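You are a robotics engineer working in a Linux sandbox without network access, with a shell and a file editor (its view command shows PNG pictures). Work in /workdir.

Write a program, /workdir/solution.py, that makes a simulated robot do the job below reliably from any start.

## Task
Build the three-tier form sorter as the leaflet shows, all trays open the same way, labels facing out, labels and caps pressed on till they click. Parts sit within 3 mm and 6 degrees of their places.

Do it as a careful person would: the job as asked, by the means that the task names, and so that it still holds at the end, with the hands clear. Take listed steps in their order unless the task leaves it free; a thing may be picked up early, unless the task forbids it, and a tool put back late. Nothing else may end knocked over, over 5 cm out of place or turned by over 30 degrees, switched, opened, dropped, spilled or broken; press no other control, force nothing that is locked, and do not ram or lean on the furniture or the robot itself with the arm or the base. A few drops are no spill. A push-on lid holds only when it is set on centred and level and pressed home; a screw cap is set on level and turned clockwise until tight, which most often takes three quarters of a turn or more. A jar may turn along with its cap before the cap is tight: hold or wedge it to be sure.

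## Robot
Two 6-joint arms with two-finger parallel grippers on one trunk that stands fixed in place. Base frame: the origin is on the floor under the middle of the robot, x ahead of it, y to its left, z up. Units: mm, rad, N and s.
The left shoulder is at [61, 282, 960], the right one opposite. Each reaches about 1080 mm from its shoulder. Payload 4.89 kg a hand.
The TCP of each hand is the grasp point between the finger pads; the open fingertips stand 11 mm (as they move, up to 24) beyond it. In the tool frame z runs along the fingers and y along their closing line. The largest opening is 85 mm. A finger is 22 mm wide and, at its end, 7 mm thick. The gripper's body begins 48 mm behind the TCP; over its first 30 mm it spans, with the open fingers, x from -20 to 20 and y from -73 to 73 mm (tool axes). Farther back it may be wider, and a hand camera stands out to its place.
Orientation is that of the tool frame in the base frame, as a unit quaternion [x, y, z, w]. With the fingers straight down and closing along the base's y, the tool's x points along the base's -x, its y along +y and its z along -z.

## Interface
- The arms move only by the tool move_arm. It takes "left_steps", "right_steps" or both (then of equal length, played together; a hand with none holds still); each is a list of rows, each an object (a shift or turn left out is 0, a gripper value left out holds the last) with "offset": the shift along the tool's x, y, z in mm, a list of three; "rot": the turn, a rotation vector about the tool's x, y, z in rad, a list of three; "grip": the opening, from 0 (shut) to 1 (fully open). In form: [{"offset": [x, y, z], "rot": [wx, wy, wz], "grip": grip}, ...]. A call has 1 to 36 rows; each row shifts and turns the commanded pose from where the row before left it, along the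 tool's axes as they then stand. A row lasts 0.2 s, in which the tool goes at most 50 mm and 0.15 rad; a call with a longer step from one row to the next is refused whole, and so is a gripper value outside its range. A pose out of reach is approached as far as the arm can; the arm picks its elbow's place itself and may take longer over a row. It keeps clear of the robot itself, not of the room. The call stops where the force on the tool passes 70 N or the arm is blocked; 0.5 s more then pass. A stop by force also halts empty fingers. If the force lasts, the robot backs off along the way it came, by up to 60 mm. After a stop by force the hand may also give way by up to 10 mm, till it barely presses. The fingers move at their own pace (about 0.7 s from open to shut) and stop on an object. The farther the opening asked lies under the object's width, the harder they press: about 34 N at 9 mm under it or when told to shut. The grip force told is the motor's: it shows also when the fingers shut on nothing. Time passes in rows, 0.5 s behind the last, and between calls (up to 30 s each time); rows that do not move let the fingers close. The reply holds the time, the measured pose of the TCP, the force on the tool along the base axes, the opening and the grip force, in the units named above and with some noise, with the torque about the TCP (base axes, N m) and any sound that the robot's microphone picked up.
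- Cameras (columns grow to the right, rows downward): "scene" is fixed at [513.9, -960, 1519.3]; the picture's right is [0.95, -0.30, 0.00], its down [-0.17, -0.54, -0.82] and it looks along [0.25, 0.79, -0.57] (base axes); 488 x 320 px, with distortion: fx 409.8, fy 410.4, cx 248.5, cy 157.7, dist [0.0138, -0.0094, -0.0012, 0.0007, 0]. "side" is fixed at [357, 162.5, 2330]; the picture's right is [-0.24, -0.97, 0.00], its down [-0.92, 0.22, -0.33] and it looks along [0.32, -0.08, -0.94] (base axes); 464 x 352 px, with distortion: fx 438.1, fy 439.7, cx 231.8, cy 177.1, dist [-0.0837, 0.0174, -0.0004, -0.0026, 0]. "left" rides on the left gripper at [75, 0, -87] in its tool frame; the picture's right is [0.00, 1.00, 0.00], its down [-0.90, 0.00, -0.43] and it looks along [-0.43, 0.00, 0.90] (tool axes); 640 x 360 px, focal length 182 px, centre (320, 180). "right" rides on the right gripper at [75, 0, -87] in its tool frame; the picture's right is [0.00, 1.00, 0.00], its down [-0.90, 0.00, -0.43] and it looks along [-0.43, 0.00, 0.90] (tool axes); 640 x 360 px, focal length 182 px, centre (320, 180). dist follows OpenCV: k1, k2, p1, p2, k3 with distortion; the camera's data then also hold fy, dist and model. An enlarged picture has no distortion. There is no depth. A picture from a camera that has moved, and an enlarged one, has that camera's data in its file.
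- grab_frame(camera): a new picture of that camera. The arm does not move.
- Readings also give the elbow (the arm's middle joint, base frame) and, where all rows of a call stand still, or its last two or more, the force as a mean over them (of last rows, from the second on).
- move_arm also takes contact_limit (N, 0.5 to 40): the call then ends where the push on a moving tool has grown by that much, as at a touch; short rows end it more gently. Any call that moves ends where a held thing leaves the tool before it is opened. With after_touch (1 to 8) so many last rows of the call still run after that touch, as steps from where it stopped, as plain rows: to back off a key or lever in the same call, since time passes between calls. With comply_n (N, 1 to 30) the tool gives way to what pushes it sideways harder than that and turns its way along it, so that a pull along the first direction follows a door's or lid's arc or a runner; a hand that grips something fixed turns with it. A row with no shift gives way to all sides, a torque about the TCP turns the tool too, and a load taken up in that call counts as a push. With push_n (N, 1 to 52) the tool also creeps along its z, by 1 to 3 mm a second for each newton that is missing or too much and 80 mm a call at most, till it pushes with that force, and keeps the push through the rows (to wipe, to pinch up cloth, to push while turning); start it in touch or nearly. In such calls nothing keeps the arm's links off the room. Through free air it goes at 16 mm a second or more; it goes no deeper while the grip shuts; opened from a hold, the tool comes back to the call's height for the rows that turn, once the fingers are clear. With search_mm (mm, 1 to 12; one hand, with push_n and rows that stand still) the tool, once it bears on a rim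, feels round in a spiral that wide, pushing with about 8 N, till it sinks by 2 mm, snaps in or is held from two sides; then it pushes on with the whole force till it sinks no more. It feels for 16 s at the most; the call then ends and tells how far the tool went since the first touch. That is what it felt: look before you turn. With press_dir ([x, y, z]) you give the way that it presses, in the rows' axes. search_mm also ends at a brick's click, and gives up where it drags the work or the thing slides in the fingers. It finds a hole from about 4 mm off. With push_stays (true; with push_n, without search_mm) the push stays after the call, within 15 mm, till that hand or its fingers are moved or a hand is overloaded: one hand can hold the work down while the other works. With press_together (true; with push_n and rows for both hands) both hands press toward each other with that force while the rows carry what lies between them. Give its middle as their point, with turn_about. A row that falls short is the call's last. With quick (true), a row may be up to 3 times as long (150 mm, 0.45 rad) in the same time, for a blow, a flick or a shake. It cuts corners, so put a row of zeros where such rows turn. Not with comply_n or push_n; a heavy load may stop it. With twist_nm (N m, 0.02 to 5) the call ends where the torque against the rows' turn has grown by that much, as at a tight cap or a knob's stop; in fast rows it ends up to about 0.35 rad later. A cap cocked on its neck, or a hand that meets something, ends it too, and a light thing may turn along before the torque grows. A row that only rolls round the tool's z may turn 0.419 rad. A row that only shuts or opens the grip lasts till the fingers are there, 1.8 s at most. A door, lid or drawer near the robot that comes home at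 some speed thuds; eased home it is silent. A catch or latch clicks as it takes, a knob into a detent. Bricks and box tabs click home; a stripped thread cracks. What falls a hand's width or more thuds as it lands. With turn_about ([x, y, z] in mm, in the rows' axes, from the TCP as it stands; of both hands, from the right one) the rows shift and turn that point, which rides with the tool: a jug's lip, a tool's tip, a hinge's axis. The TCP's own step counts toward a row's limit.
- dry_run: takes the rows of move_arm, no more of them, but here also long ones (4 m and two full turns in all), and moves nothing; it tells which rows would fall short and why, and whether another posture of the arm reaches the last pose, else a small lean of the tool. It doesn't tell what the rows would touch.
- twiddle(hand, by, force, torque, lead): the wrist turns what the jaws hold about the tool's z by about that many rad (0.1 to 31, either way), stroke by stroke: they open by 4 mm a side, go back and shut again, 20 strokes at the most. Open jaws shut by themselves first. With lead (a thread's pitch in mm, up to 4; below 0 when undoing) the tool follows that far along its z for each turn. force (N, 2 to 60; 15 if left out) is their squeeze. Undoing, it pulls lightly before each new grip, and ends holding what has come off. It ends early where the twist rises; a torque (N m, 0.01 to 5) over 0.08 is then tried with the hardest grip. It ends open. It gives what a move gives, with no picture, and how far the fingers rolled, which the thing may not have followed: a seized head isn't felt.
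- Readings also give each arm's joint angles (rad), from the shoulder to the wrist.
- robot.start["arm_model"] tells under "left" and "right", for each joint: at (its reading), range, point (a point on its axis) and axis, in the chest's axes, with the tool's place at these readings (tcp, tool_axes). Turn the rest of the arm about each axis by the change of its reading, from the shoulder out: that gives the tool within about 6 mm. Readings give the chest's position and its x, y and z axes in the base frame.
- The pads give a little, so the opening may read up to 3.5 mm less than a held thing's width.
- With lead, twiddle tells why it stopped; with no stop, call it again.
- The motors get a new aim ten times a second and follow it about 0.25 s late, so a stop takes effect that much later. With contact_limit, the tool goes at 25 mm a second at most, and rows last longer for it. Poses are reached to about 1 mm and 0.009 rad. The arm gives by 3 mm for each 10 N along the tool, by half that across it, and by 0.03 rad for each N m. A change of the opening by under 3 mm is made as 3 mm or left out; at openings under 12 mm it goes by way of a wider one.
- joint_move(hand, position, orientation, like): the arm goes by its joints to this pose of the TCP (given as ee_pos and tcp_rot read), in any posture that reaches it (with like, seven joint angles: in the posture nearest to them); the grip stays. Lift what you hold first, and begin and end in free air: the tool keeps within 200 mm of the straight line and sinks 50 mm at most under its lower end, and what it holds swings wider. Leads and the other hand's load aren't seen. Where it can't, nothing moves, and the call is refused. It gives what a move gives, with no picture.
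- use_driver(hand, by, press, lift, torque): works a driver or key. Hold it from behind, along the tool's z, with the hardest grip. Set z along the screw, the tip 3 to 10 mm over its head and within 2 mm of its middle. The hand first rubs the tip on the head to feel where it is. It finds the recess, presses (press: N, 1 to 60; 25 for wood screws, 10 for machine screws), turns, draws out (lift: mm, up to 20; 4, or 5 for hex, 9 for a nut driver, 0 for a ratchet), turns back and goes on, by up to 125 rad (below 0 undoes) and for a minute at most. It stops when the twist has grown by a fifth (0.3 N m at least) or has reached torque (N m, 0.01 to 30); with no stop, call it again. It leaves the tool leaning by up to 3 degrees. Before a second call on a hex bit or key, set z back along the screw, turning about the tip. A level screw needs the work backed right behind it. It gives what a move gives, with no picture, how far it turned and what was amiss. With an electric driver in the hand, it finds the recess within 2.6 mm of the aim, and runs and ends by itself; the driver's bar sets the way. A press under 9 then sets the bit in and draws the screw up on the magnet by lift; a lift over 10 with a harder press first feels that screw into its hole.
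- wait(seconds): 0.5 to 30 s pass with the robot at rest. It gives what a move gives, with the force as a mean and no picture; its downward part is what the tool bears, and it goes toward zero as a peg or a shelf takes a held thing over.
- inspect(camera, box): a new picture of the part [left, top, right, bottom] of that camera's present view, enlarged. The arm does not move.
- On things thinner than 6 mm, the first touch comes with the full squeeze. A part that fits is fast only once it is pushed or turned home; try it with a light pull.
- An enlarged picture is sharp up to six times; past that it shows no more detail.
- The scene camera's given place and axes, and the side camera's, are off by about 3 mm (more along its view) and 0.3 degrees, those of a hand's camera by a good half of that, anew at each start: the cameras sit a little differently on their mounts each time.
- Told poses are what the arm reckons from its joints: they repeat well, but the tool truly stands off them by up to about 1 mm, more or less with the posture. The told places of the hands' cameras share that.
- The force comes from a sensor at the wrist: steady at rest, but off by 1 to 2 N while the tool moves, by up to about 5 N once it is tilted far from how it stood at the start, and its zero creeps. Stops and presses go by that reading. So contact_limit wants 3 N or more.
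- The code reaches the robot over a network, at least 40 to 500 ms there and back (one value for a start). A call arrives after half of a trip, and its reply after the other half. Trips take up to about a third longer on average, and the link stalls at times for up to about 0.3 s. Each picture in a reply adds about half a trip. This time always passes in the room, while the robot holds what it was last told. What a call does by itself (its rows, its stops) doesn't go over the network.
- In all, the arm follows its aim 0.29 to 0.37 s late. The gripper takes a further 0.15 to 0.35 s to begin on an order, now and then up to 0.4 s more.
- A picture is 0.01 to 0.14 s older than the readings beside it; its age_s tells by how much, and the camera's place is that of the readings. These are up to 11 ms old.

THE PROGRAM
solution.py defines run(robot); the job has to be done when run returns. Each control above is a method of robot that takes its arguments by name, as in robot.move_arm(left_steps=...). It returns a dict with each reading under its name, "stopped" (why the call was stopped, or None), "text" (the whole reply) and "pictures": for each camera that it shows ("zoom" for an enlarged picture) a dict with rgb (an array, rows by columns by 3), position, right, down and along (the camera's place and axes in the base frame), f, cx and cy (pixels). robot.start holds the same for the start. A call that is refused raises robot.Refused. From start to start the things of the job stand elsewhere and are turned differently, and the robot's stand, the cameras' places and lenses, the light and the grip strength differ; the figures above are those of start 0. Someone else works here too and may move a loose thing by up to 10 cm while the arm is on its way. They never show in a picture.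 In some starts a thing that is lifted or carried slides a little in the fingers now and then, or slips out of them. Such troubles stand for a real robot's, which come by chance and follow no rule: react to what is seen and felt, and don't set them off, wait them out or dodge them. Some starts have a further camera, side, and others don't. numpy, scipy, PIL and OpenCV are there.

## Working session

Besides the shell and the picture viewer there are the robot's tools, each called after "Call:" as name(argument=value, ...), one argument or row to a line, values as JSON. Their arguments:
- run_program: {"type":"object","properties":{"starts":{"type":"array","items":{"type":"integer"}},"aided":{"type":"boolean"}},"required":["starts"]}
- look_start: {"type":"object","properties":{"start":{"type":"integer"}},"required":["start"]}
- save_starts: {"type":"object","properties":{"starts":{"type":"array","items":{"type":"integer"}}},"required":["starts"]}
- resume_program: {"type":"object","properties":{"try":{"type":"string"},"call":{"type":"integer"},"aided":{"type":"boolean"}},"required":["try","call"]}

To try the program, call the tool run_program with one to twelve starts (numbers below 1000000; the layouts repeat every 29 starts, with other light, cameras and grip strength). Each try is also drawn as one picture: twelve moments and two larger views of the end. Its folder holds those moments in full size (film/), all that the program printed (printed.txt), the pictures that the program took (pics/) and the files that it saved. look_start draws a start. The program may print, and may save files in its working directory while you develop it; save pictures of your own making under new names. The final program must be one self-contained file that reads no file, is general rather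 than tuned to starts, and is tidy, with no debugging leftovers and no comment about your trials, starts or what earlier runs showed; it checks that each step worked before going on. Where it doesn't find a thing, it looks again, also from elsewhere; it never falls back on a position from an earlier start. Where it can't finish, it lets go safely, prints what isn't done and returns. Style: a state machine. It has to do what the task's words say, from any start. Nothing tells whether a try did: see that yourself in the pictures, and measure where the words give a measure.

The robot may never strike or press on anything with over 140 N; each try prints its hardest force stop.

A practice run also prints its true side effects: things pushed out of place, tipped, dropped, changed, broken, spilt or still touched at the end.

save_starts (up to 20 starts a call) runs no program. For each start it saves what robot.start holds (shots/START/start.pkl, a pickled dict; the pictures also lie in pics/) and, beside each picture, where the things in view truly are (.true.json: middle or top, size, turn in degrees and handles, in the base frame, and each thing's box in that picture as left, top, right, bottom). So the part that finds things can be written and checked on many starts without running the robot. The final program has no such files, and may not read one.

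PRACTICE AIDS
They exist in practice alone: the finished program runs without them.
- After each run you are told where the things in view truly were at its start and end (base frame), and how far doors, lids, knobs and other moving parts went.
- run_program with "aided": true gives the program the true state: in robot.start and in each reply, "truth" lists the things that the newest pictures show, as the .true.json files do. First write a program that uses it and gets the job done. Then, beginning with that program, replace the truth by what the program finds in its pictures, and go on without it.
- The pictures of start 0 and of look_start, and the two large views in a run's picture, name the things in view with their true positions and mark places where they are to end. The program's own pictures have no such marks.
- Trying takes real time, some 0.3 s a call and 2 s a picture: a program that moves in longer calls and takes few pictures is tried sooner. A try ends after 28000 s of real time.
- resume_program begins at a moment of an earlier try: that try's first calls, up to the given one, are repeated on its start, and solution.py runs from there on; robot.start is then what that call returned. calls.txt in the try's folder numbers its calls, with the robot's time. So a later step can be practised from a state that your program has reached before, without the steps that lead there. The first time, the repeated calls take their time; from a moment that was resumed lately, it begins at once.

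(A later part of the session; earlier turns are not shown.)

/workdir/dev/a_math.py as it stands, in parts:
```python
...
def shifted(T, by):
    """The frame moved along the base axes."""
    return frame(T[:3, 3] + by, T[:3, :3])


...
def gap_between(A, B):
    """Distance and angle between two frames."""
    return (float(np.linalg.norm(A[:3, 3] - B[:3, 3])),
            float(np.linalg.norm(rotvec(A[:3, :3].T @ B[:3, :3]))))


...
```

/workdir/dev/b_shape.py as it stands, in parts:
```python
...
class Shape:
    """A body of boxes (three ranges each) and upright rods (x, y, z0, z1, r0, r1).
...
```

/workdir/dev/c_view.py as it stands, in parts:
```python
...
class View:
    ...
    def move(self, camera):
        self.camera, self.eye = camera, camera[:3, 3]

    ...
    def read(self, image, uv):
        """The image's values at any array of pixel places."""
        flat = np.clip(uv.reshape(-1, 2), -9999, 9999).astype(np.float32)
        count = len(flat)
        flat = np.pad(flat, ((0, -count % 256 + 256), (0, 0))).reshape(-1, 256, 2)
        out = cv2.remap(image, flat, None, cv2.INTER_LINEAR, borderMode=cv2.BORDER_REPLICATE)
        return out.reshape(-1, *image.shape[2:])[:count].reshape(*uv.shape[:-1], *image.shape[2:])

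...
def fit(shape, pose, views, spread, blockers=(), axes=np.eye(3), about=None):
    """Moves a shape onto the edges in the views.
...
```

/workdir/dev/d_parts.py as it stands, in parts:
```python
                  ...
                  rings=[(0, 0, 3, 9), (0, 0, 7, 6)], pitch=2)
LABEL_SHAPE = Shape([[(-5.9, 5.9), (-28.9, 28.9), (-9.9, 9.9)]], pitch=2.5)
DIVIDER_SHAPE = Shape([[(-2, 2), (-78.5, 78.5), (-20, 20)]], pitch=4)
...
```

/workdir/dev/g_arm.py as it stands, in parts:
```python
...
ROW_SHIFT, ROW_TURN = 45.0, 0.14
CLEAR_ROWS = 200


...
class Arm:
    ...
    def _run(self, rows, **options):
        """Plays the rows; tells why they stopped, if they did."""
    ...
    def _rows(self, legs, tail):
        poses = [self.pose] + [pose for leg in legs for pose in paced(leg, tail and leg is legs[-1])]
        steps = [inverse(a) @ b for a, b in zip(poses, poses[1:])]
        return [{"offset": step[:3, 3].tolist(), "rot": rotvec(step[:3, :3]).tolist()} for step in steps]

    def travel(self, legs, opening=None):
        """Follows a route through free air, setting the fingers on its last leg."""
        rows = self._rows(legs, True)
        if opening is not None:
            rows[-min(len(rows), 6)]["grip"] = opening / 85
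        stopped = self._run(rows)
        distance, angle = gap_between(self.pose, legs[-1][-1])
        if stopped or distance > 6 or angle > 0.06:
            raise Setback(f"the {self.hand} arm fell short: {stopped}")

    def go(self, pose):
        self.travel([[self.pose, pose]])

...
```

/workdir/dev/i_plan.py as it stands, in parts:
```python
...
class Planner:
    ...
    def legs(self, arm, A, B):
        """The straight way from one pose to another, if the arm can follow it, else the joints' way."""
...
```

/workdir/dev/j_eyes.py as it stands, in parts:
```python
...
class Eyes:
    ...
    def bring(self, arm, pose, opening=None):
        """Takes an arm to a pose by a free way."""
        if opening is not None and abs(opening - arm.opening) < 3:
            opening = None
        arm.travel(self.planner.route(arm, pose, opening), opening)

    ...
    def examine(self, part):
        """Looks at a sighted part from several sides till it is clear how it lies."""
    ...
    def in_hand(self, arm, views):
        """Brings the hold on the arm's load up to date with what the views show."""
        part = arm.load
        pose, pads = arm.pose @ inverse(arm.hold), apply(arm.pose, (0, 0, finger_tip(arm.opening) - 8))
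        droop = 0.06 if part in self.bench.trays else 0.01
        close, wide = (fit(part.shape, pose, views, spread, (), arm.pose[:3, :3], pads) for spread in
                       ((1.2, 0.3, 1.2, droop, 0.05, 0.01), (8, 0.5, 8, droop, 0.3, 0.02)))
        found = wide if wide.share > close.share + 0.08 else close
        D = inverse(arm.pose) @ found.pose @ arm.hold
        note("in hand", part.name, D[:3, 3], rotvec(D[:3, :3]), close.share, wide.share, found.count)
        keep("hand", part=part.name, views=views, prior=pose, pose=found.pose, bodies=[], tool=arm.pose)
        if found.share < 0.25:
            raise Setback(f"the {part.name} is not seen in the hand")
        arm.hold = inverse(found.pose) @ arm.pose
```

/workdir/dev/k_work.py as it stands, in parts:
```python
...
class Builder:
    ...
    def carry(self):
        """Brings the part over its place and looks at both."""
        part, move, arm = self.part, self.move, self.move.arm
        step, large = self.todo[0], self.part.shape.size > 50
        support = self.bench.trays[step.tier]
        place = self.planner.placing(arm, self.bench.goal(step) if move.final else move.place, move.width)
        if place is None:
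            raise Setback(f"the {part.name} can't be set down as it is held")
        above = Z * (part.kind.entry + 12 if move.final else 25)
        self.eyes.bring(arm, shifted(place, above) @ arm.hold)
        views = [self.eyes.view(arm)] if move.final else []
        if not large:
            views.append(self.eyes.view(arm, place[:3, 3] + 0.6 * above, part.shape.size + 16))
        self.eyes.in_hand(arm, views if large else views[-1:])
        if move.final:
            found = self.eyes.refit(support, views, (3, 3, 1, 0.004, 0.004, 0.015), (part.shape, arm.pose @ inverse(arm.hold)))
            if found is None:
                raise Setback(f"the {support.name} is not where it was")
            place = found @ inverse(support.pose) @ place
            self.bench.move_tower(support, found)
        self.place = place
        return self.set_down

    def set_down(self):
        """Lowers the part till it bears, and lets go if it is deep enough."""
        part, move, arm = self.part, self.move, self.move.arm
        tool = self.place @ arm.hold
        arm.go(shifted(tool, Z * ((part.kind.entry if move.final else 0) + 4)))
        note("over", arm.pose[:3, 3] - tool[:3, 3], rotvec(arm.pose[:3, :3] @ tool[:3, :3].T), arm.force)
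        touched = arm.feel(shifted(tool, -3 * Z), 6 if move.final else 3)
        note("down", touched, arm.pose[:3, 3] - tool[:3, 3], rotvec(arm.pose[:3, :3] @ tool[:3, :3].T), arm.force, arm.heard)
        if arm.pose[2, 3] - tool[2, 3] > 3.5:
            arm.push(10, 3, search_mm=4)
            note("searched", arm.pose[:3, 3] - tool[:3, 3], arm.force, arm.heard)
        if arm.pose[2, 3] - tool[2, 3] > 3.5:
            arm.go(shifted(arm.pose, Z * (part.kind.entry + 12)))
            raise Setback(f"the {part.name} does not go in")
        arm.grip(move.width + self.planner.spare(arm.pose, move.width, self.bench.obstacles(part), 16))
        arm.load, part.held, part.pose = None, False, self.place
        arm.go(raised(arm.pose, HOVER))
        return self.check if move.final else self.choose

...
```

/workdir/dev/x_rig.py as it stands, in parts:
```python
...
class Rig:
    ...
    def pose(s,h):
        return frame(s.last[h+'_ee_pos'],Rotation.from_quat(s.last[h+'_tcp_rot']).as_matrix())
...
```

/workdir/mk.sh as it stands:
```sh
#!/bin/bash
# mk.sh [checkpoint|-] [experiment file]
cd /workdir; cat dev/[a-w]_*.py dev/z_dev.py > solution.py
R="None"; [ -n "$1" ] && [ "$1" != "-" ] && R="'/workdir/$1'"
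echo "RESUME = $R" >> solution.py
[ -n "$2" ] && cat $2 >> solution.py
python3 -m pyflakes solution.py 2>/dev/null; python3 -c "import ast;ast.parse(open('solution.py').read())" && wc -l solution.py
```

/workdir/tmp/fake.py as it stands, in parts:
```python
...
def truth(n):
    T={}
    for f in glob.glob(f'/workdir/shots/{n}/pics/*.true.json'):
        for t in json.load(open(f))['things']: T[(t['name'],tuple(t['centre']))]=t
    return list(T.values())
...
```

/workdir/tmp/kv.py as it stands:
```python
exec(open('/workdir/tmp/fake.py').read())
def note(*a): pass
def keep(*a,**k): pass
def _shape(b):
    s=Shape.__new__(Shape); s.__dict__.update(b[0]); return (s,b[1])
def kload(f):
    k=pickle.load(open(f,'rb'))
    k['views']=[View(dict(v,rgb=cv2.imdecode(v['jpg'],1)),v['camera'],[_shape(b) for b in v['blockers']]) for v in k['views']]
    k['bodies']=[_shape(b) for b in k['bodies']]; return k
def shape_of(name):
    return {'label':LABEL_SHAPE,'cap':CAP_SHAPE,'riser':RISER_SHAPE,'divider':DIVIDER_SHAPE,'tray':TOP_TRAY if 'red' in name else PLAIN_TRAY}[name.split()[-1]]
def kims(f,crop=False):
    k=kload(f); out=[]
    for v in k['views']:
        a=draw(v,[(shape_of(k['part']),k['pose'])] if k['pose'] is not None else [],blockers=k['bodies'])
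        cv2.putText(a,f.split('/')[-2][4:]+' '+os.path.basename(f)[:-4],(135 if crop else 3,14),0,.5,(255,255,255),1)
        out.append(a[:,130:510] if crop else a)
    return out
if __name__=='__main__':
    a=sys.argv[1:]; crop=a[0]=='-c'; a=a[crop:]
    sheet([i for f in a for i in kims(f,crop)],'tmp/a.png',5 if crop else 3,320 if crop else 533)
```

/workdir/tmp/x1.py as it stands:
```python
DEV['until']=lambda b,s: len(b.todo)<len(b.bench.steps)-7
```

```bash
cd /workdir; for s in 12 10; do echo "--- $s"; grep -v -e stock -e sighting runs/015_start$s/log.txt | cut -c1-330; done; for s in 4 7 18 0; do echo "--- $s"; tail -14 runs/015_start$s/log.txt | cut -c1-260; done
```

```text
--- 12
   0 == survey t=0 cpu=1
  24 == choose t=31 cpu=4
  24 == examine t=31 cpu=4
  30 recognised blue label <947.2 429.5 757.7 x[0.09 1.   0.01] z[ 0.01 -0.01  1.  ]> <947.2 429.5 757.9 x[ 0.09  1.   -0.  ] z[-0.  0.  1.]>
  30 == choose t=39 cpu=6
  30 move blue label left 1.98 57.80 True <947.1 428.7 777.2 x[-0.09 -0.98 -0.2 ] z[ 0.02  0.19 -0.98]> <743.0 6.1 765.4 x[ 1.   -0.06 -0.  ] z[0. 0. 1.]>
  30 == fetch t=39 cpu=6
  32 refit blue label [0.2 0.4 -0.6] [-0.002 0.0 0.005] 0.77 74 0.69
  35 gripped [0.4 0.4 0.1] [0.001 0.0 -0.002] 58.00 [0.5 -0.6 -0.1]
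  36 lifted 58.00 [-0.3 -0.5 -0.4]
  36 == carry t=50 cpu=6
  39 in hand blue label [-1.1 -0.3 1.5] [-0.004 0.018 0.004] 0.85 0.85 97
  39 refit blue tray [0.6 1.2 0.4] [-0.0 -0.0 -0.002] 0.88 334 1.00
  39 == set_down t=55 cpu=6
  40 over [0.0 -0.3 13.4] [0.002 0.002 0.003] [-0.9 0.4 0.2]
  41    reply {'stopped': "stopped in row 2 (left hand): the force on the tool changed by as much as was asked; the commanded pose now lies on the row's line, as far along as the tool got"}
  41 down True [-0.3 0.1 0.2] [0.002 0.002 0.003] [-0.1 0.3 1.3] 
  43 == check t=62 cpu=6
  44 refit blue label [-0.8 0.5 -0.0] [0.005 0.031 -0.003] 0.88 99 0.65
  44 == press t=62 cpu=6
  44 press left <743.6 7.7 799.8 x[-1.  0.  0.] z[ 0.  0. -1.]> 0.03
  47    reply {'stopped': "stopped in row 2 (left hand): the force on the tool changed by as much as was asked; the commanded pose now lies on the row's line, as far along as the tool got"}
  47 touch [0.1 0.5 1.1] [-0.3 -0.1 0.9] 
  48 pushed 18 [0.6 0.0 0.8] [-2.4 1.3 19.0]  None
  49    reply {'heard': 'snap'}
  49 pushed 32 [0.4 0.1 -0.2] [-8.9 4.6 33.1] snap None
  50 == recover t=71 cpu=6
  50 == give_up t=71 cpu=6
--- 10
   0 == survey t=0 cpu=1
  24 == choose t=29 cpu=5
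  24 == examine t=29 cpu=5
  30 recognised blue label <1077.5 300.0 744.3 x[0.01 0.   1.  ] z[-0.95  0.3   0.01]> <1077.5 300.0 745.9 x[-0. -0.  1.] z[-0.95  0.3  -0.  ]>
  30 == choose t=40 cpu=5
  30 move blue label left 9.69 57.80 False <1066.0 303.7 764.0 x[-0.79  0.25 -0.56] z[ 0.53 -0.17 -0.83]> <659.8 100.3 749.9 x[-0.89 -0.46  0.  ] z[0. 0. 1.]>
  30 == fetch t=40 cpu=8
  32 refit blue label [-0.6 0.0 -1.0] [0.002 0.004 0.006] 0.79 74 1.00
  35 gripped [-0.091 0.156 0.035] [-0.005 -0.001 0.003] 58.10 [0.8 2.8 -1.9]
  36 lifted 58.10 [0.9 3.1 -2.6]
  36 == carry t=53 cpu=8
  38 in hand blue label [-1.8 -0.0 1.5] [0.004 0.006 -0.003] 0.96 0.94 97
  38 == set_down t=59 cpu=8
  39 over [-0.2 0.1 3.5] [0.002 0.003 0.003] [-0.2 3.7 -3.3]
  40 down False [-0.3 0.0 -2.5] [-0.0 0.002 0.002] [-0.2 3.5 -3.1] 
  42 == choose t=65 cpu=8
  42 move blue label left 1.30 11.80 True <666.3 87.8 773.4 x[-0.46  0.89 -0.  ] z[-0.  0. -1.]> <717.4 -8.9 765.0 x[ 1.    0.02 -0.  ] z[0. 0. 1.]>
  42 == fetch t=65 cpu=9
  44 refit blue label [-0.9 -0.1 -0.1] [0.001 0.001 0.0] 0.84 70 1.00
  47 gripped [-0.4 -0.2 -0.2] [0.007 0.002 -0.0] 11.90 [0.4 0.1 0.7]
  48 lifted 11.90 [-0.3 0.6 0.0]
  48 == carry t=75 cpu=9
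  51 in hand blue label [-1.6 0.0 1.3] [0.002 0.014 0.001] 0.72 0.83 79
  51 refit blue tray [-0.1 -0.2 0.2] [0.001 -0.001 -0.003] 0.80 373 1.00
  51 == set_down t=82 cpu=9
  52 over [-0.5 0.4 14.0] [-0.004 -0.001 0.006] [0.2 0.6 0.1]
  53    reply {'stopped': "stopped in row 2 (left hand): the force on the tool changed by as much as was asked; the commanded pose now lies on the row's line, as far along as the tool got"}
  53 down True [0.8 -0.0 0.9] [0.005 0.0 -0.002] [0.2 -0.1 1.5] 
  55 == check t=88 cpu=9
  56 refit blue label [0.138 -0.174 0.019] [0.007 -0.007 0.0] 0.77 85 1.00
  56 == press t=88 cpu=9
  56 press left <717.3 -8.8 799.3 x[-0. -1.  0.] z[ 0.  0. -1.]> 0.05
  59    reply {'stopped': "stopped in row 2 (left hand): the force on the tool changed by as much as was asked; the commanded pose now lies on the row's line, as far along as the tool got"}
  59 touch [0.0 0.6 1.4] [0.4 0.2 0.8] 
  60    reply {'heard': 'snap'}
  60 pushed 18 [0.4 0.4 0.2] [-4.8 2.7 18.3] snap None
  61 == recover t=95 cpu=9
  61 == give_up t=95 cpu=9
--- 4
  54 down True [-0.1 0.4 9.8] [-0.001 0.0 0.002] [0.3 1.2 2.6] 
  55    reply {'stopped': 'stopped in row 3 (left hand): it sank and bears again, or is held from two sides; the commanded pose is now the measured one', 'the left tool went since the first touch': [-0.1, 0.3, -9.1]}
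  55 searched [0.0 0.6 0.7] [1.0 1.1 3.2] 
  57 == check t=99 cpu=9
  58 refit blue label [0.128 0.096 0.109] [0.001 0.012 0.003] 0.95 97 1.00
  58 == press t=99 cpu=9
  58 press left <734.4 71.0 799.8 x[0.71 0.71 0.  ] z[ 0.  0. -1.]> 0.12
  61    reply {'stopped': "stopped in row 2 (left hand): the force on the tool changed by as much as was asked; the commanded pose now lies on the row's line, as far along as the tool got"}
  61 touch [-0.3 -0.3 1.5] [0.0 -0.1 1.1] 
  62 pushed 18 [-0.2 -0.5 1.1] [-3.3 0.6 17.6]  None
  63    reply {'heard': 'snap'}
  63 pushed 32 [-0.4 -0.6 0.2] [-7.3 2.3 31.4] snap None
  64 == recover t=109 cpu=10
  64 == give_up t=109 cpu=10
--- 7
  65 over [-0.3 0.0 13.4] [-0.002 0.001 0.001] [-0.2 -0.5 -0.2]
  66    reply {'stopped': "stopped in row 2 (left hand): the force on the tool changed by as much as was asked; the commanded pose now lies on the row's line, as far along as the tool got"}
  66 down True [0.3 -0.5 1.1] [-0.005 0.001 0.001] [-0.1 -0.7 1.1] 
  68 == check t=148 cpu=15
  69 refit blue label [0.4 -0.5 0.5] [-0.003 -0.007 -0.001] 0.81 85 1.00
  69 == press t=148 cpu=15
  69 press left <728.5 -11.5 799.5 x[-0. -1.  0.] z[ 0.  0. -1.]> 0.06
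  72    reply {'stopped': "stopped in row 2 (left hand): the force on the tool changed by as much as was asked; the commanded pose now lies on the row's line, as far along as the tool got"}
  72 touch [-0.7 -0.4 1.9] [-0.2 -0.4 1.0] 
  73 pushed 18 [-0.3 -0.7 1.6] [-5.7 0.2 17.6]  None
  74    reply {'heard': 'snap'}
  74 pushed 32 [-0.2 -0.4 0.5] [-9.5 4.8 33.2] snap None
  75 == recover t=160 cpu=15
  75 == give_up t=160 cpu=15
--- 18
  63 == set_down t=105 cpu=14
  64 over [-0.2 -1.1 14.1] [-0.002 0.002 0.002] [0.0 0.2 0.5]
  65    reply {'stopped': "stopped in row 2 (left hand): the force on the tool changed by as much as was asked; the commanded pose now lies on the row's line, as far along as the tool got"}
  65 down True [0.4 0.2 0.3] [-0.001 0.001 0.002] [-0.3 -0.2 1.7] 
  67 == check t=111 cpu=14
  68 refit blue label [0.2 0.2 0.6] [-0.007 -0.008 -0.007] 0.86 88 1.00
  68 == press t=111 cpu=14
  68 press left <719.6 14.9 800.2 x[-0. -1.  0.] z[ 0.  0. -1.]> 0.01
  71    reply {'stopped': "stopped in row 2 (left hand): the force on the tool changed by as much as was asked; the commanded pose now lies on the row's line, as far along as the tool got"}
  71 touch [0.3 0.2 1.4] [0.1 -0.2 1.4] 
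  72    reply {'heard': 'snap'}
  72 pushed 18 [0.4 0.2 0.2] [-2.5 1.7 17.4] snap None
  73 == recover t=118 cpu=14
  73 == give_up t=118 cpu=14
--- 0
  24 == choose t=30 cpu=5
  24 == examine t=30 cpu=5
  30 recognised blue label <1090.5 369.4 746.4 x[ 0.02 -0.01  1.  ] z[-0.75  0.66  0.02]> <1090.5 369.4 745.9 x[-0.  0.  1.] z[-0.75  0.66 -0.  ]>
  30 sighting cap 1 [999.3 311.8 748.0]
  30 == choose t=44 cpu=6
  30 move blue label left 15.23 57.80 False <1081.9 373.8 765.7 x[ 0.74 -0.38  0.56] z[ 0.49 -0.26 -0.83]> <638.0 161.7 745.9 x[0. 0. 1.] z[-0.89 -0.45  0.  ]>
  30 == fetch t=44 cpu=9
  32 refit blue label [0.4 -0.7 -0.2] [0.0 0.0 0.002] 1.00 62 1.00
  35 gripped [0.1 0.6 -0.1] [0.002 -0.007 -0.002] 59.60 [0.1 0.3 2.5]
  36 lifted 59.60 [0.2 0.2 -0.7]
  36 == carry t=63 cpu=9
  39 in hand blue label [-0.7 0.1 0.1] [-0.002 -0.002 0.001] 0.14 0.18 70
  39 == recover t=75 cpu=9
  39 == give_up t=75 cpu=9
```

```bash
cd /workdir; ls runs/015_start12; tail -7 runs/015_start12/calls.txt | cut -c1-900; python3 tmp/kv.py runs/015_start0/k0032* runs/015_start0/k0039* runs/015_start4/k00{52,58}*; ls runs/015_start4
```

```text
c0000.pkl
c0024.pkl
c0030.pkl
c0036.pkl
c0039.pkl
c0043.pkl
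c0044.pkl
c0050.pkl
calls.txt
film
film.png
k0024_survey.pkl
k0030_examine.pkl
k0032_refit.pkl
k0039_hand.pkl
k0039_refit.pkl
k0044_refit.pkl
log.txt
pics
printed.txt
solution.py
44 61.6 s inspect
45 63.6 s move_arm
46 64.6 s move_arm
47 66.4 s move_arm
48 68.1 s move_arm
49 69.9 s move_arm
50 71.2 s move_arm
c0000.pkl
c0024.pkl
c0030.pkl
c0036.pkl
c0038.pkl
c0042.pkl
c0049.pkl
c0052.pkl
c0057.pkl
c0058.pkl
c0064.pkl
calls.txt
film
film.png
k0024_survey.pkl
k0030_examine.pkl
k0032_refit.pkl
k0038_hand.pkl
k0045_refit.pkl
k0052_hand.pkl
k0052_refit.pkl
k0058_refit.pkl
log.txt
pics
printed.txt
solution.py
```

View /workdir/tmp/a.png

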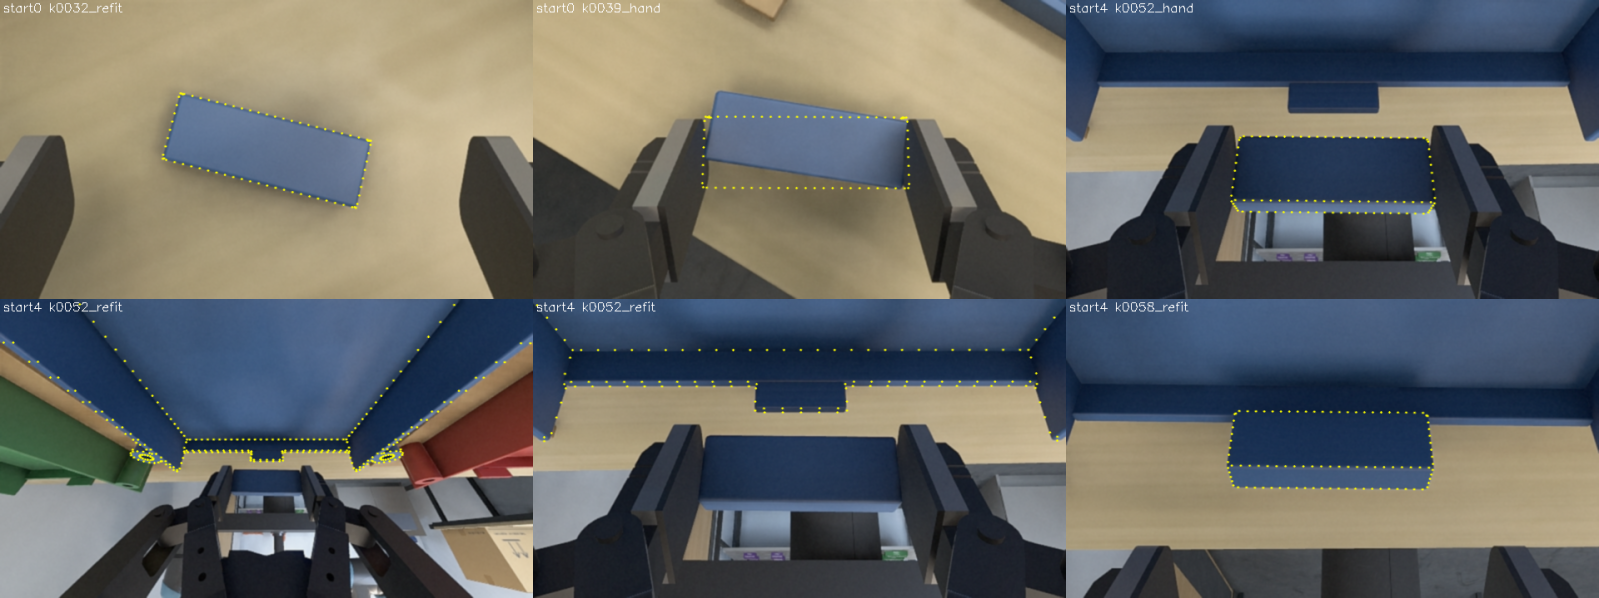

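```bash
cd /workdir; cat > tmp/t12.py <<'E'
exec(open('tmp/kv.py').read().split("if __name__")[0])
import re
ks=[(f,kload(f)) for f in sorted(glob.glob('runs/015*/k*hand.pkl')) if 'start0' not in f]
ke=[(f,kload(f)) for f in sorted(glob.glob('runs/01[45]*/k*examine.pkl')) if 'label' in pickle.load(open(f,'rb'))['part']]
for d in [(5.9,28.9,9.9),(5.7,28.7,9.7),(5.5,28.5,9.5),(5.7,28.5,9.7),(5.9,28.5,9.9)]:
    S=Shape([[(-d[0],d[0]),(-d[1],d[1]),(-d[2],d[2])]],pitch=2.5); out=[]
    for f,k in ks:
        T=k['tool']; r=fit(S,k['prior'],k['views'],(3,.3,3,.01,.05,.01),(),T[:3,:3]); D=T[:3,:3].T@(r.pose[:3,3]-k['prior'][:3,3]); out.append((*D,r.share))
    print(d); print(np.array(out).T)
    out=[]
    for f,k in ke:
        n=int(re.search(r'start(\d+)',f)[1]); t=[t for t in truth(n%29) if k['part'] in t['name']][0]
        r=fit(S,k['pose'],k['views'],(1.5,1.5,1.5,.05,.05,.05),k['bodies']); out.append((*(r.pose[:3,3]-t['centre']),r.share))
    out=np.array(out); print('  examine',out.mean(0),out.std(0))
E
python3 tmp/t12.py
```

```text
(5.9, 28.9, 9.9)
[[-1.9  -1.27 -1.38 -1.65 -1.59 -1.11 -0.32 -1.   -0.79 -1.02 -0.84]
 [-0.11  0.02  0.02 -0.02 -0.09 -0.12 -0.09  0.06  0.    0.07  0.01]
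 [ 1.84  1.02  2.5   1.26  0.97  0.38 -0.02  1.26  0.74  0.58  1.04]
 [ 0.93  0.79  0.85  0.83  0.92  0.78  0.89  0.97  0.84  0.9   0.84]]
  examine [-0.06  0.03 -0.24  0.62] [1.41 0.97 1.36 0.22]
(5.7, 28.7, 9.7)
[[-1.01 -0.66  0.38 -0.31 -0.47 -0.06  0.8   0.   -0.15 -0.42 -0.08]
 [-0.13  0.03  0.02 -0.02 -0.15 -0.07 -0.08  0.07  0.04  0.03  0.01]
 [ 0.44 -0.19 -0.08 -0.76 -0.69 -1.29 -1.93 -0.03 -0.34 -0.24 -0.52]
 [ 0.95  0.9   0.91  0.82  0.95  0.84  0.94  0.95  0.86  0.96  0.89]]
  examine [-0.05  0.04  0.    0.66] [1.26 1.   1.43 0.24]
(5.5, 28.5, 9.5)
[[-0.13  0.04  1.25  1.04  0.88  0.66  1.46  0.98  0.45  0.64  0.49]
 [-0.08 -0.01 -0.    0.    0.1  -0.07 -0.09  0.08  0.15  0.14  0.05]
 [-0.98 -1.7  -1.26 -2.81 -2.69 -2.46 -3.18 -1.34 -1.31 -1.88 -1.65]
 [ 0.93  0.85  0.92  0.8   0.91  0.7   0.93  0.95  0.7   0.92  0.78]]
  examine [-0.14  0.03  0.16  0.59] [1.35 1.   1.4  0.2 ]
(5.7, 28.5, 9.7)
[[-0.63 -0.36  0.75 -0.12 -0.08 -0.04  0.85  0.39  0.28 -0.31  0.2 ]
 [-0.13  0.03  0.03 -0.01 -0.14 -0.05 -0.09  0.07  0.02 -0.04  0.02]
 [-0.09 -0.65 -0.66 -0.97 -1.22 -1.04 -2.01 -0.51 -1.06 -0.4  -0.94]
 [ 0.95  0.9   0.89  0.83  0.94  0.83  0.93  0.97  0.85  0.94  0.9 ]]
  examine [-0.14 -0.03  0.02  0.66] [1.35 1.   1.4  0.24]
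(5.9, 28.5, 9.9)
[[-0.99 -0.86 -0.63 -1.24 -0.6  -0.4   0.2  -0.15 -0.43 -0.85 -0.32]
 [-0.12  0.01  0.03 -0.03 -0.07  0.04 -0.1   0.07 -0.01 -0.03 -0.  ]
 [ 0.63  0.39  1.28  0.79 -0.32 -0.58 -0.83  0.1   0.9   0.55  0.24]
 [ 0.75  0.72  0.73  0.83  0.9   0.79  0.74  0.82  0.81  0.92  0.78]]
  examine [-0.08  0.06 -0.15  0.64] [1.39 1.01 1.43 0.23]
```

```bash
cd /workdir; python3 - <<'E'
s=open('dev/d_parts.py').read()
s=s.replace("[[(-5.9, 5.9), (-28.9, 28.9), (-9.9, 9.9)]]","[[(-5.75, 5.75), (-28.75, 28.75), (-9.75, 9.75)]]")
open('dev/d_parts.py','w').write(s)
s=open('dev/g_arm.py').read()
s=s.replace("""        stopped = self._run(rows)
        distance, angle = gap_between(self.pose, legs[-1][-1])
""","""        stopped, goal = self._run(rows), legs[-1][-1]
        if not stopped and gap_between(self.pose, goal)[0] > 2:
            stopped = self._run(self._rows([[self.pose, goal]], True))
        distance, angle = gap_between(self.pose, goal)
""").replace("CLEAR_ROWS = 200\n","")
open('dev/g_arm.py','w').write(s)
E
echo "DEV['until']=lambda b,s: len(b.todo)<len(b.bench.steps)-12" > tmp/x1.py; ./mk.sh - tmp/x1.py
```

```text
1907 solution.py
```

Call:
run_program(
  starts=[10,12,18],
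)

```text
start 10: the program ran to its end; ended at 252 s after 139 calls; force stops 0; side effects: fs green is still touched; picture: runs/016_start10/film.png
truly, at the start (base frame, mm): blue form tray middle [832.0, -6.0, 758.0], turned -89.0 degrees; riser middle [723.0, 408.0, 784.0], turned -94.0 degrees; riser middle [701.0, -383.0, 784.0], turned -92.0 degrees; riser middle [769.0, 406.0, 784.0], turned -94.0 degrees; riser middle [952.0, 394.0, 784.0], turned -94.0 degrees; green form tray middle [827.0, 251.0, 766.0], turned -94.0 degrees; riser middle [747.0, -385.0, 784.0], turned -92.0 degrees; riser middle [814.0, 403.0, 784.0], turned -94.0 degrees; riser middle [931.0, -393.0, 784.0], turned -92.0 degrees; riser middle [793.0, -387.0, 784.0], turned -92.0 degrees; red form tray middle [822.0, -238.0, 766.0], turned -92.0 degrees; divider middle [814.0, -438.0, 768.0], turned -2.0 degrees; blue label clip middle [1077.0, 300.0, 746.0], turned -107.0 degrees; green label clip middle [772.0, 466.0, 754.0], turned -34.0 degrees; red label clip middle [879.0, 464.0, 754.0], turned 80.0 degrees; corner cap middle [995.0, 410.0, 749.0], turned -150.0 degrees
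truly, at the end (base frame, mm): blue form tray middle [832.0, -7.0, 758.0], turned -89.0 degrees; riser middle [741.0, 82.0, 796.0], turned 93.0 degrees; riser middle [701.0, -383.0, 784.0], turned -92.0 degrees; riser middle [769.0, 406.0, 784.0], turned -94.0 degrees; riser middle [920.0, 86.0, 796.0], turned 152.0 degrees; green form tray middle [831.0, -7.0, 861.0], turned -90.0 degrees; riser middle [745.0, -99.0, 796.0], turned 71.0 degrees; riser middle [814.0, 403.0, 784.0], turned -94.0 degrees; riser middle [924.0, -96.0, 796.0], turned -68.0 degrees; riser middle [793.0, -387.0, 784.0], turned -92.0 degrees; red form tray middle [822.0, -238.0, 766.0], turned -92.0 degrees; divider middle [814.0, -438.0, 768.0], turned -2.0 degrees; blue label clip middle [718.0, -9.0, 766.0], turned -89.0 degrees; green label clip middle [772.0, 466.0, 754.0], turned -34.0 degrees; red label clip middle [879.0, 464.0, 754.0], turned 80.0 degrees; corner cap middle [995.0, 410.0, 749.0], turned -150.0 degrees
Done: blue label
Done: rear left riser on the blue tray
Done: rear right riser on the blue tray
Done: front left riser on the blue tray
Done: front right riser on the blue tray
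Setback: the blue tray is not where it was
Not done: green tray, green label, rear left riser on the green tray, rear right riser on the green tray, front left riser on the green tray, front right riser on the green tray, red tray, divider, red label, rear left cap on the red tray, rear right cap on the red tray, front left cap on the red tray, front right cap on the red tray

start 12: the program ran to its end; ended at 230 s after 127 calls; force stops 0; side effects: fs green is still touched; picture: runs/016_start12/film.png
truly, at the start (base frame, mm): blue form tray middle [858.0, 0.0, 758.0], turned -94.0 degrees; riser middle [739.0, 398.0, 784.0], turned -95.0 degrees; riser middle [687.0, -374.0, 784.0], turned -91.0 degrees; riser middle [785.0, 394.0, 784.0], turned -95.0 degrees; riser middle [968.0, 377.0, 784.0], turned -95.0 degrees; green form tray middle [840.0, 238.0, 766.0], turned -95.0 degrees; riser middle [733.0, -375.0, 784.0], turned -91.0 degrees; riser middle [830.0, 389.0, 784.0], turned -95.0 degrees; riser middle [917.0, -379.0, 784.0], turned -91.0 degrees; riser middle [779.0, -376.0, 784.0], turned -91.0 degrees; red form tray middle [805.0, -226.0, 766.0], turned -91.0 degrees; divider middle [801.0, -426.0, 768.0], turned -1.0 degrees; blue label clip middle [947.0, 429.0, 758.0], turned -5.0 degrees; green label clip middle [729.0, 454.0, 754.0], turned -42.0 degrees; red label clip middle [858.0, 437.0, 758.0], turned -5.0 degrees; corner cap middle [876.0, 385.0, 767.0], turned 175.0 degrees
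truly, at the end (base frame, mm): blue form tray middle [858.0, 0.0, 758.0], turned -94.0 degrees; riser middle [739.0, 398.0, 784.0], turned -95.0 degrees; riser middle [687.0, -374.0, 784.0], turned -91.0 degrees; riser middle [774.0, 96.0, 796.0], turned 6.0 degrees; riser middle [953.0, 85.0, 796.0], turned 167.0 degrees; green form tray middle [857.0, -1.0, 859.0], turned -94.0 degrees; riser middle [733.0, -375.0, 784.0], turned -91.0 degrees; riser middle [830.0, 389.0, 784.0], turned -95.0 degrees; riser middle [942.0, -97.0, 796.0], turned -73.0 degrees; riser middle [763.0, -85.0, 796.0], turned -34.0 degrees; red form tray middle [805.0, -226.0, 766.0], turned -91.0 degrees; divider middle [801.0, -426.0, 768.0], turned -1.0 degrees; blue label clip middle [743.0, 7.0, 766.0], turned -94.0 degrees; green label clip middle [729.0, 454.0, 754.0], turned -42.0 degrees; red label clip middle [858.0, 437.0, 758.0], turned -5.0 degrees; corner cap middle [876.0, 385.0, 767.0], turned 175.0 degrees
Done: blue label
Done: rear left riser on the blue tray
Done: rear right riser on the blue tray
Done: front left riser on the blue tray
Done: front right riser on the blue tray
Setback: the blue tray is not where it was
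Not done: green tray, green label, rear left riser on the green tray, rear right riser on the green tray, front left riser on the green tray, front right riser on the green tray, red tray, divider, red label, rear left cap on the red tray, rear right cap on the red tray, front left cap on the red tray, front right cap on the red tray

start 18: the program ran to its end; ended at 272 s after 147 calls; force stops 0; side effects: fs green is still touched; picture: runs/016_start18/film.png
truly, at the start (base frame, mm): blue form tray middle [834.0, 15.0, 758.0], turned -90.0 degrees; riser middle [697.0, 399.0, 784.0], turned -90.0 degrees; riser middle [696.0, -377.0, 784.0], turned -88.0 degrees; riser middle [743.0, 399.0, 784.0], turned -90.0 degrees; riser middle [927.0, 400.0, 784.0], turned -90.0 degrees; green form tray middle [812.0, 250.0, 766.0], turned -90.0 degrees; riser middle [742.0, -375.0, 784.0], turned -88.0 degrees; riser middle [789.0, 400.0, 784.0], turned -90.0 degrees; riser middle [926.0, -368.0, 784.0], turned -88.0 degrees; riser middle [788.0, -374.0, 784.0], turned -88.0 degrees; red form tray middle [804.0, -223.0, 766.0], turned -88.0 degrees; divider middle [813.0, -423.0, 768.0], turned 2.0 degrees; blue label clip middle [1012.0, 334.0, 746.0], turned 9.0 degrees; green label clip middle [722.0, 449.0, 758.0], turned 0.0 degrees; red label clip middle [662.0, 477.0, 750.0], turned 91.0 degrees; corner cap middle [988.0, 237.0, 749.0], turned -176.0 degrees
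truly, at the end (base frame, mm): blue form tray middle [834.0, 14.0, 758.0], turned -90.0 degrees; riser middle [697.0, 399.0, 784.0], turned -90.0 degrees; riser middle [696.0, -377.0, 784.0], turned -88.0 degrees; riser middle [743.0, 104.0, 796.0], turned 91.0 degrees; riser middle [923.0, 105.0, 796.0], turned 153.0 degrees; green form tray middle [833.0, 13.0, 862.0], turned -90.0 degrees; riser middle [744.0, -78.0, 796.0], turned 90.0 degrees; riser middle [789.0, 400.0, 784.0], turned -90.0 degrees; riser middle [924.0, -76.0, 796.0], turned -69.0 degrees; riser middle [788.0, -374.0, 784.0], turned -88.0 degrees; red form tray middle [804.0, -223.0, 766.0], turned -88.0 degrees; divider middle [813.0, -423.0, 768.0], turned 2.0 degrees; blue label clip middle [719.0, 13.0, 766.0], turned -90.0 degrees; green label clip middle [722.0, 449.0, 758.0], turned 0.0 degrees; red label clip middle [662.0, 477.0, 750.0], turned 91.0 degrees; corner cap middle [988.0, 237.0, 749.0], turned -176.0 degrees
Done: blue label
Done: rear left riser on the blue tray
Done: rear right riser on the blue tray
Done: front left riser on the blue tray
Done: front right riser on the blue tray
Setback: the blue tray is not where it was
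Not done: green tray, green label, rear left riser on the green tray, rear right riser on the green tray, front left riser on the green tray, front right riser on the green tray, red tray, divider, red label, rear left cap on the red tray, rear right cap on the red tray, front left cap on the red tray, front right cap on the red tray
```

```bash
cd /workdir; awk '$1>=50' runs/016_start12/log.txt | grep -v -e '==' -e reply| cut -c1-200; for s in 10 18; do grep -e down -e search -e "in hand" runs/016_start$s/log.txt | grep -v reply; done; python3 tmp/kv.py runs/016_start12/k01{1,2}*; ls runs/016_start12/k01*
```

```text
  51 move rear left riser on the blue tray left 1.12 14.00 True <965.5 373.8 798.8 x[0.56 0.79 0.26] z[ 0.15  0.21 -0.97]> <954.6 84.6 795.8 x[ 1.   -0.07  0.  ] z[-0. -0.  1.]>
  54 refit riser [-0.102 0.031 -0.016] [0.0 0.001 0.0] 0.72 109 1.00
  57 gripped [-0.4 0.2 -0.6] [-0.005 0.005 -0.005] 14.00 [0.3 -0.7 0.1]
  58 lifted 14.00 [-0.2 -1.1 -0.7]
  62 in hand riser [-0.4 -0.1 0.8] [0.006 0.007 0.008] 0.64 0.76 97
  62 refit blue tray [-1.6 0.5 -0.4] [-0.001 -0.001 0.003] 0.90 379 1.00
  63 over [0.1 -0.3 18.4] [0.004 -0.006 -0.002] [-0.5 0.6 0.6]
  64 down False [0.3 -0.2 -0.5] [-0.006 -0.001 0.006] [1.7 0.1 4.3] 
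  68 refit riser [0.1 -0.7 0.9] [0.004 0.002 -0.0] 0.88 109 1.00
  68 move rear right riser on the blue tray right 1.06 14.00 True <913.9 -382.1 798.7 x[0.75 0.6  0.26] z[ 0.2   0.16 -0.97]> <941.0 -96.2 795.6 x[ 1.   -0.06  0.  ] z[-0.  0.  1.]>
  72 refit riser [0.196 0.179 0.031] [0.001 0.0 -0.0] 0.71 96 1.00
  75 gripped [0.013 -0.03 -0.168] [0.002 -0.006 0.003] 14.00 [0.0 0.5 -0.2]
  76 lifted 14.00 [0.0 0.5 -0.4]
  79 in hand riser [0.2 -0.1 -0.2] [0.008 0.005 0.002] 0.69 0.59 92
  79 refit blue tray [-0.1 -0.7 1.0] [0.002 0.001 -0.002] 0.84 558 1.00
  80 over [0.1 -0.8 17.2] [-0.003 -0.003 0.004] [-0.2 0.3 -0.1]
  81 down False [0.7 -0.2 -0.4] [-0.003 -0.003 0.004] [-0.8 -1.6 4.1] 
  85 refit riser [0.9 -0.1 1.1] [-0.001 0.003 -0.001] 0.86 109 1.00
  85 move front left riser on the blue tray left 0.79 14.00 True <785.1 394.4 799.5 x[ 0.7  -0.71  0.  ] z[ 0. -0. -1.]> <773.2 96.2 796.4 x[ 1.   -0.07  0.  ] z[-0. -0.  1.]>
  89 refit riser [-0.6 -0.6 0.0] [0.001 -0.0 -0.0] 0.71 106 1.00
  92 gripped [0.4 -0.1 0.5] [-0.003 0.006 -0.005] 14.00 [-0.4 0.0 0.4]
  93 lifted 14.00 [-0.3 0.3 -0.7]
  97 in hand riser [0.2 -0.3 0.5] [0.002 0.011 -0.0] 0.68 0.62 94
  97 refit blue tray [-0.2 -0.5 -1.9] [-0.002 0.003 -0.002] 0.85 358 0.97
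  98 over [-0.0 0.4 18.0] [0.0 0.0 -0.003] [-0.8 0.4 -0.1]
  99 down True [-0.3 0.4 1.1] [0.0 0.0 -0.003] [-0.8 0.0 0.3] 
 102 refit riser [-0.1 -0.3 1.7] [-0.0 0.004 -0.001] 0.91 105 1.00
 102 move front right riser on the blue tray right 0.79 14.00 True <778.8 -376.3 799.4 x[-0.75  0.66  0.  ] z[-0.  0. -1.]> <760.9 -85.6 794.7 x[ 1.   -0.07 -0.  ] z[0. 0. 1.]>
 105 refit riser [0.6 -0.1 0.0] [-0.0 -0.0 -0.0] 0.73 106 1.00
 108 gripped [0.4 -0.1 0.1] [0.002 -0.005 -0.0] 14.00 [-0.3 0.5 0.4]
 109 lifted 14.00 [-0.1 0.3 -0.3]
 112 in hand riser [0.052 -0.192 0.021] [0.0 0.007 0.0] 0.62 0.69 92
 112 refit blue tray [1.8 0.0 0.3] [0.002 -0.0 0.003] 0.59 216 0.84
 113 over [0.4 -0.2 17.1] [-0.002 0.003 0.0] [-0.5 0.2 -0.3]
 114 down True [0.2 -0.1 1.4] [-0.003 0.005 0.0] [0.2 0.4 0.2] 
 117 refit riser [0.1 0.1 1.0] [0.0 -0.006 -0.001] 0.71 106 1.00
 117 move green tray left 0.70 3.00 True <847.9 317.8 782.7 x[-1.    0.09  0.  ] z[-0.  0. -1.]> <858.7 -1.0 814.7 x[ 1.   -0.06 -0.  ] z[ 0. -0.  1.]>
 120 refit green tray [0.2 1.5 0.2] [-0.005 0.002 0.001] 0.89 442 1.00
 123 gripped [0.2 -0.5 -0.0] [-0.003 0.004 -0.004] 3.60 [0.4 -0.1 0.3]
 124 lifted 3.60 [-0.4 0.1 -3.2]
 125 in hand green tray [0.2 -0.0 -0.0] [-0.003 -0.0 -0.001] 0.68 0.74 245
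 127 in hand green tray [0.7 -0.1 5.2] [0.031 0.009 0.003] 0.66 0.75 251
 127 refit blue tray [0.0 0.0 0.0] [0.0 0.0 0.0] 0.00 0 0.00
  38 in hand blue label [-0.9 -0.1 0.3] [0.003 0.004 -0.002] 0.95 0.94 97
  38 == set_down t=61 cpu=10
  40 down True [-0.6 0.1 -1.5] [-0.001 -0.003 -0.004] [0.4 3.3 -3.5] 
  51 in hand blue label [-1.0 0.3 0.6] [0.008 0.015 0.001] 0.79 0.81 80
  51 == set_down t=84 cpu=11
  53 down True [0.3 -0.0 1.9] [0.0 -0.005 0.001] [-0.1 0.6 1.8] 
  74 in hand riser [-0.4 -0.0 -0.2] [0.005 0.002 0.001] 0.72 0.67 90
  74 == set_down t=125 cpu=12
  76 down False [-0.4 -0.1 0.2] [0.001 -0.001 -0.002] [-0.7 0.9 4.5] 
  92 in hand riser [0.083 -0.144 -0.032] [0.004 0.003 0.001] 0.72 0.60 93
  92 == set_down t=159 cpu=13
  94 down True [0.3 -0.0 -0.0] [0.008 0.0 -0.002] [-0.2 0.0 1.4] 
 108 in hand riser [-0.7 -0.3 0.1] [-0.0 0.008 -0.0] 0.72 0.74 89
 108 == set_down t=192 cpu=13
 110 down True [-0.4 -0.1 0.6] [0.001 -0.001 0.001] [0.4 -0.1 1.4] 
 124 in hand riser [-0.3 0.2 -0.1] [-0.001 0.006 0.0] 0.66 0.64 89
 124 == set_down t=225 cpu=14
 126 down True [-0.3 -0.3 1.2] [-0.002 -0.0 -0.004] [0.5 -0.2 1.3] 
 137 in hand green tray [0.1 -0.1 0.8] [-0.0 0.004 -0.004] 0.71 0.77 250
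 139 in hand green tray [0.0 0.1 0.6] [0.002 0.002 0.0] 0.71 0.72 250
  39 in hand blue label [-0.6 0.0 -0.2] [0.003 0.012 -0.005] 0.80 0.81 72
  39 == set_down t=58 cpu=11
  41 down True [-0.3 -0.1 0.5] [-0.0 0.001 0.002] [-0.5 0.5 0.9] 
  51 in hand blue label [-0.7 -0.2 0.1] [-0.002 0.005 0.002] 0.94 0.93 97
  51 == set_down t=84 cpu=15
  53 down True [0.5 0.2 -0.5] [0.002 0.002 0.005] [3.3 -0.7 0.8] 
  64 in hand blue label [-0.6 -0.1 0.2] [0.001 0.003 -0.001] 0.85 0.73 54
  64 == set_down t=106 cpu=15
  66 down True [0.8 -0.4 1.4] [0.003 -0.002 0.005] [-0.8 0.5 1.8] 
  85 in hand riser [-2.8 -0.1 4.5] [0.002 0.018 0.002] 0.66 0.76 100
  85 == set_down t=145 cpu=17
  87 down False [0.0 0.1 -3.3] [-0.005 0.0 0.005] [-0.2 0.6 -0.4] 
 100 in hand riser [0.4 0.0 0.3] [-0.006 0.009 -0.002] 0.69 0.67 94
 100 == set_down t=176 cpu=17
 102 down False [0.3 -0.0 -0.2] [0.001 -0.004 -0.002] [0.0 -0.6 4.5] 
 117 in hand riser [0.1 -0.4 0.3] [-0.002 0.007 -0.0] 0.73 0.70 91
 117 == set_down t=211 cpu=18
 119 down True [0.0 -0.3 0.7] [0.0 -0.001 0.005] [-0.6 0.4 1.5] 
 132 in hand riser [0.3 0.2 0.4] [0.001 0.011 -0.0] 0.82 0.80 91
 132 == set_down t=243 cpu=19
 134 down True [-0.2 -0.4 0.6] [0.001 0.003 0.003] [0.7 -0.4 1.8] 
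 145 in hand green tray [0.5 -0.1 -0.0] [-0.005 -0.006 -0.004] 0.69 0.69 244
 147 in hand green tray [-0.1 0.1 0.3] [0.003 0.005 -0.002] 0.60 0.67 244
runs/016_start12/k0102_refit.pkl
runs/016_start12/k0105_refit.pkl
runs/016_start12/k0112_hand.pkl
runs/016_start12/k0112_refit.pkl
runs/016_start12/k0117_refit.pkl
runs/016_start12/k0120_refit.pkl
runs/016_start12/k0125_hand.pkl
runs/016_start12/k0127_hand.pkl
runs/016_start12/k0127_refit.pkl
```

View /workdir/tmp/a.png

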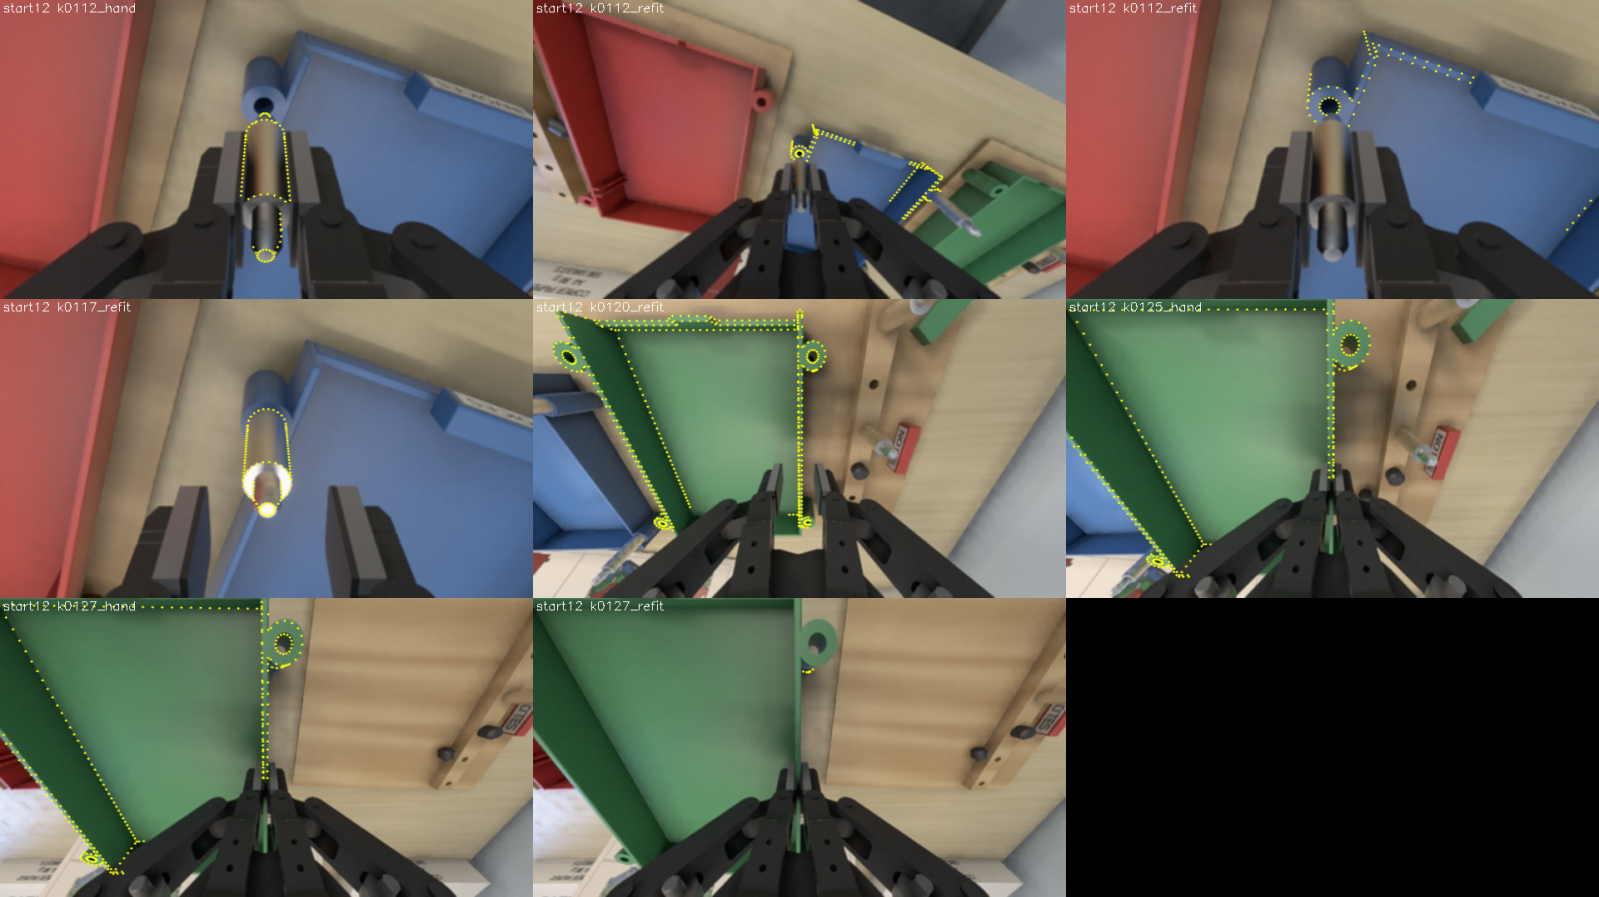

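```bash
cd /workdir; python3 - <<'E'
s=open('dev/k_work.py').read()
s=s.replace("""        self.eyes.bring(arm, shifted(place, above) @ arm.hold)
""","""        if part in self.bench.trays and move.final:
            above = above + 10 * Z - 110 * np.sign(arm.hold[1, 3]) * place[:3, 1]
        self.eyes.bring(arm, shifted(place, above) @ arm.hold)
""")
s=s.replace("""        arm.go(shifted(tool, Z * ((part.kind.entry if move.final else 0) + 4)))
""","""        self.eyes.bring(arm, shifted(tool, Z * ((part.kind.entry if move.final else 0) + 4)))
""")
open('dev/k_work.py','w').write(s)
s=open('dev/j_eyes.py').read()
s=s.replace("wide.share > close.share + 0.08","wide.share > close.share + 0.15")
open('dev/j_eyes.py','w').write(s)
E
grep '==' runs/016_start12/log.txt | tail -4; ./mk.sh runs/016_start12/c0125.pkl
```

```text
 117 == fetch t=211 cpu=10
 125 == carry t=225 cpu=11
 127 == recover t=229 cpu=11
 127 == give_up t=229 cpu=11
1908 solution.py
```

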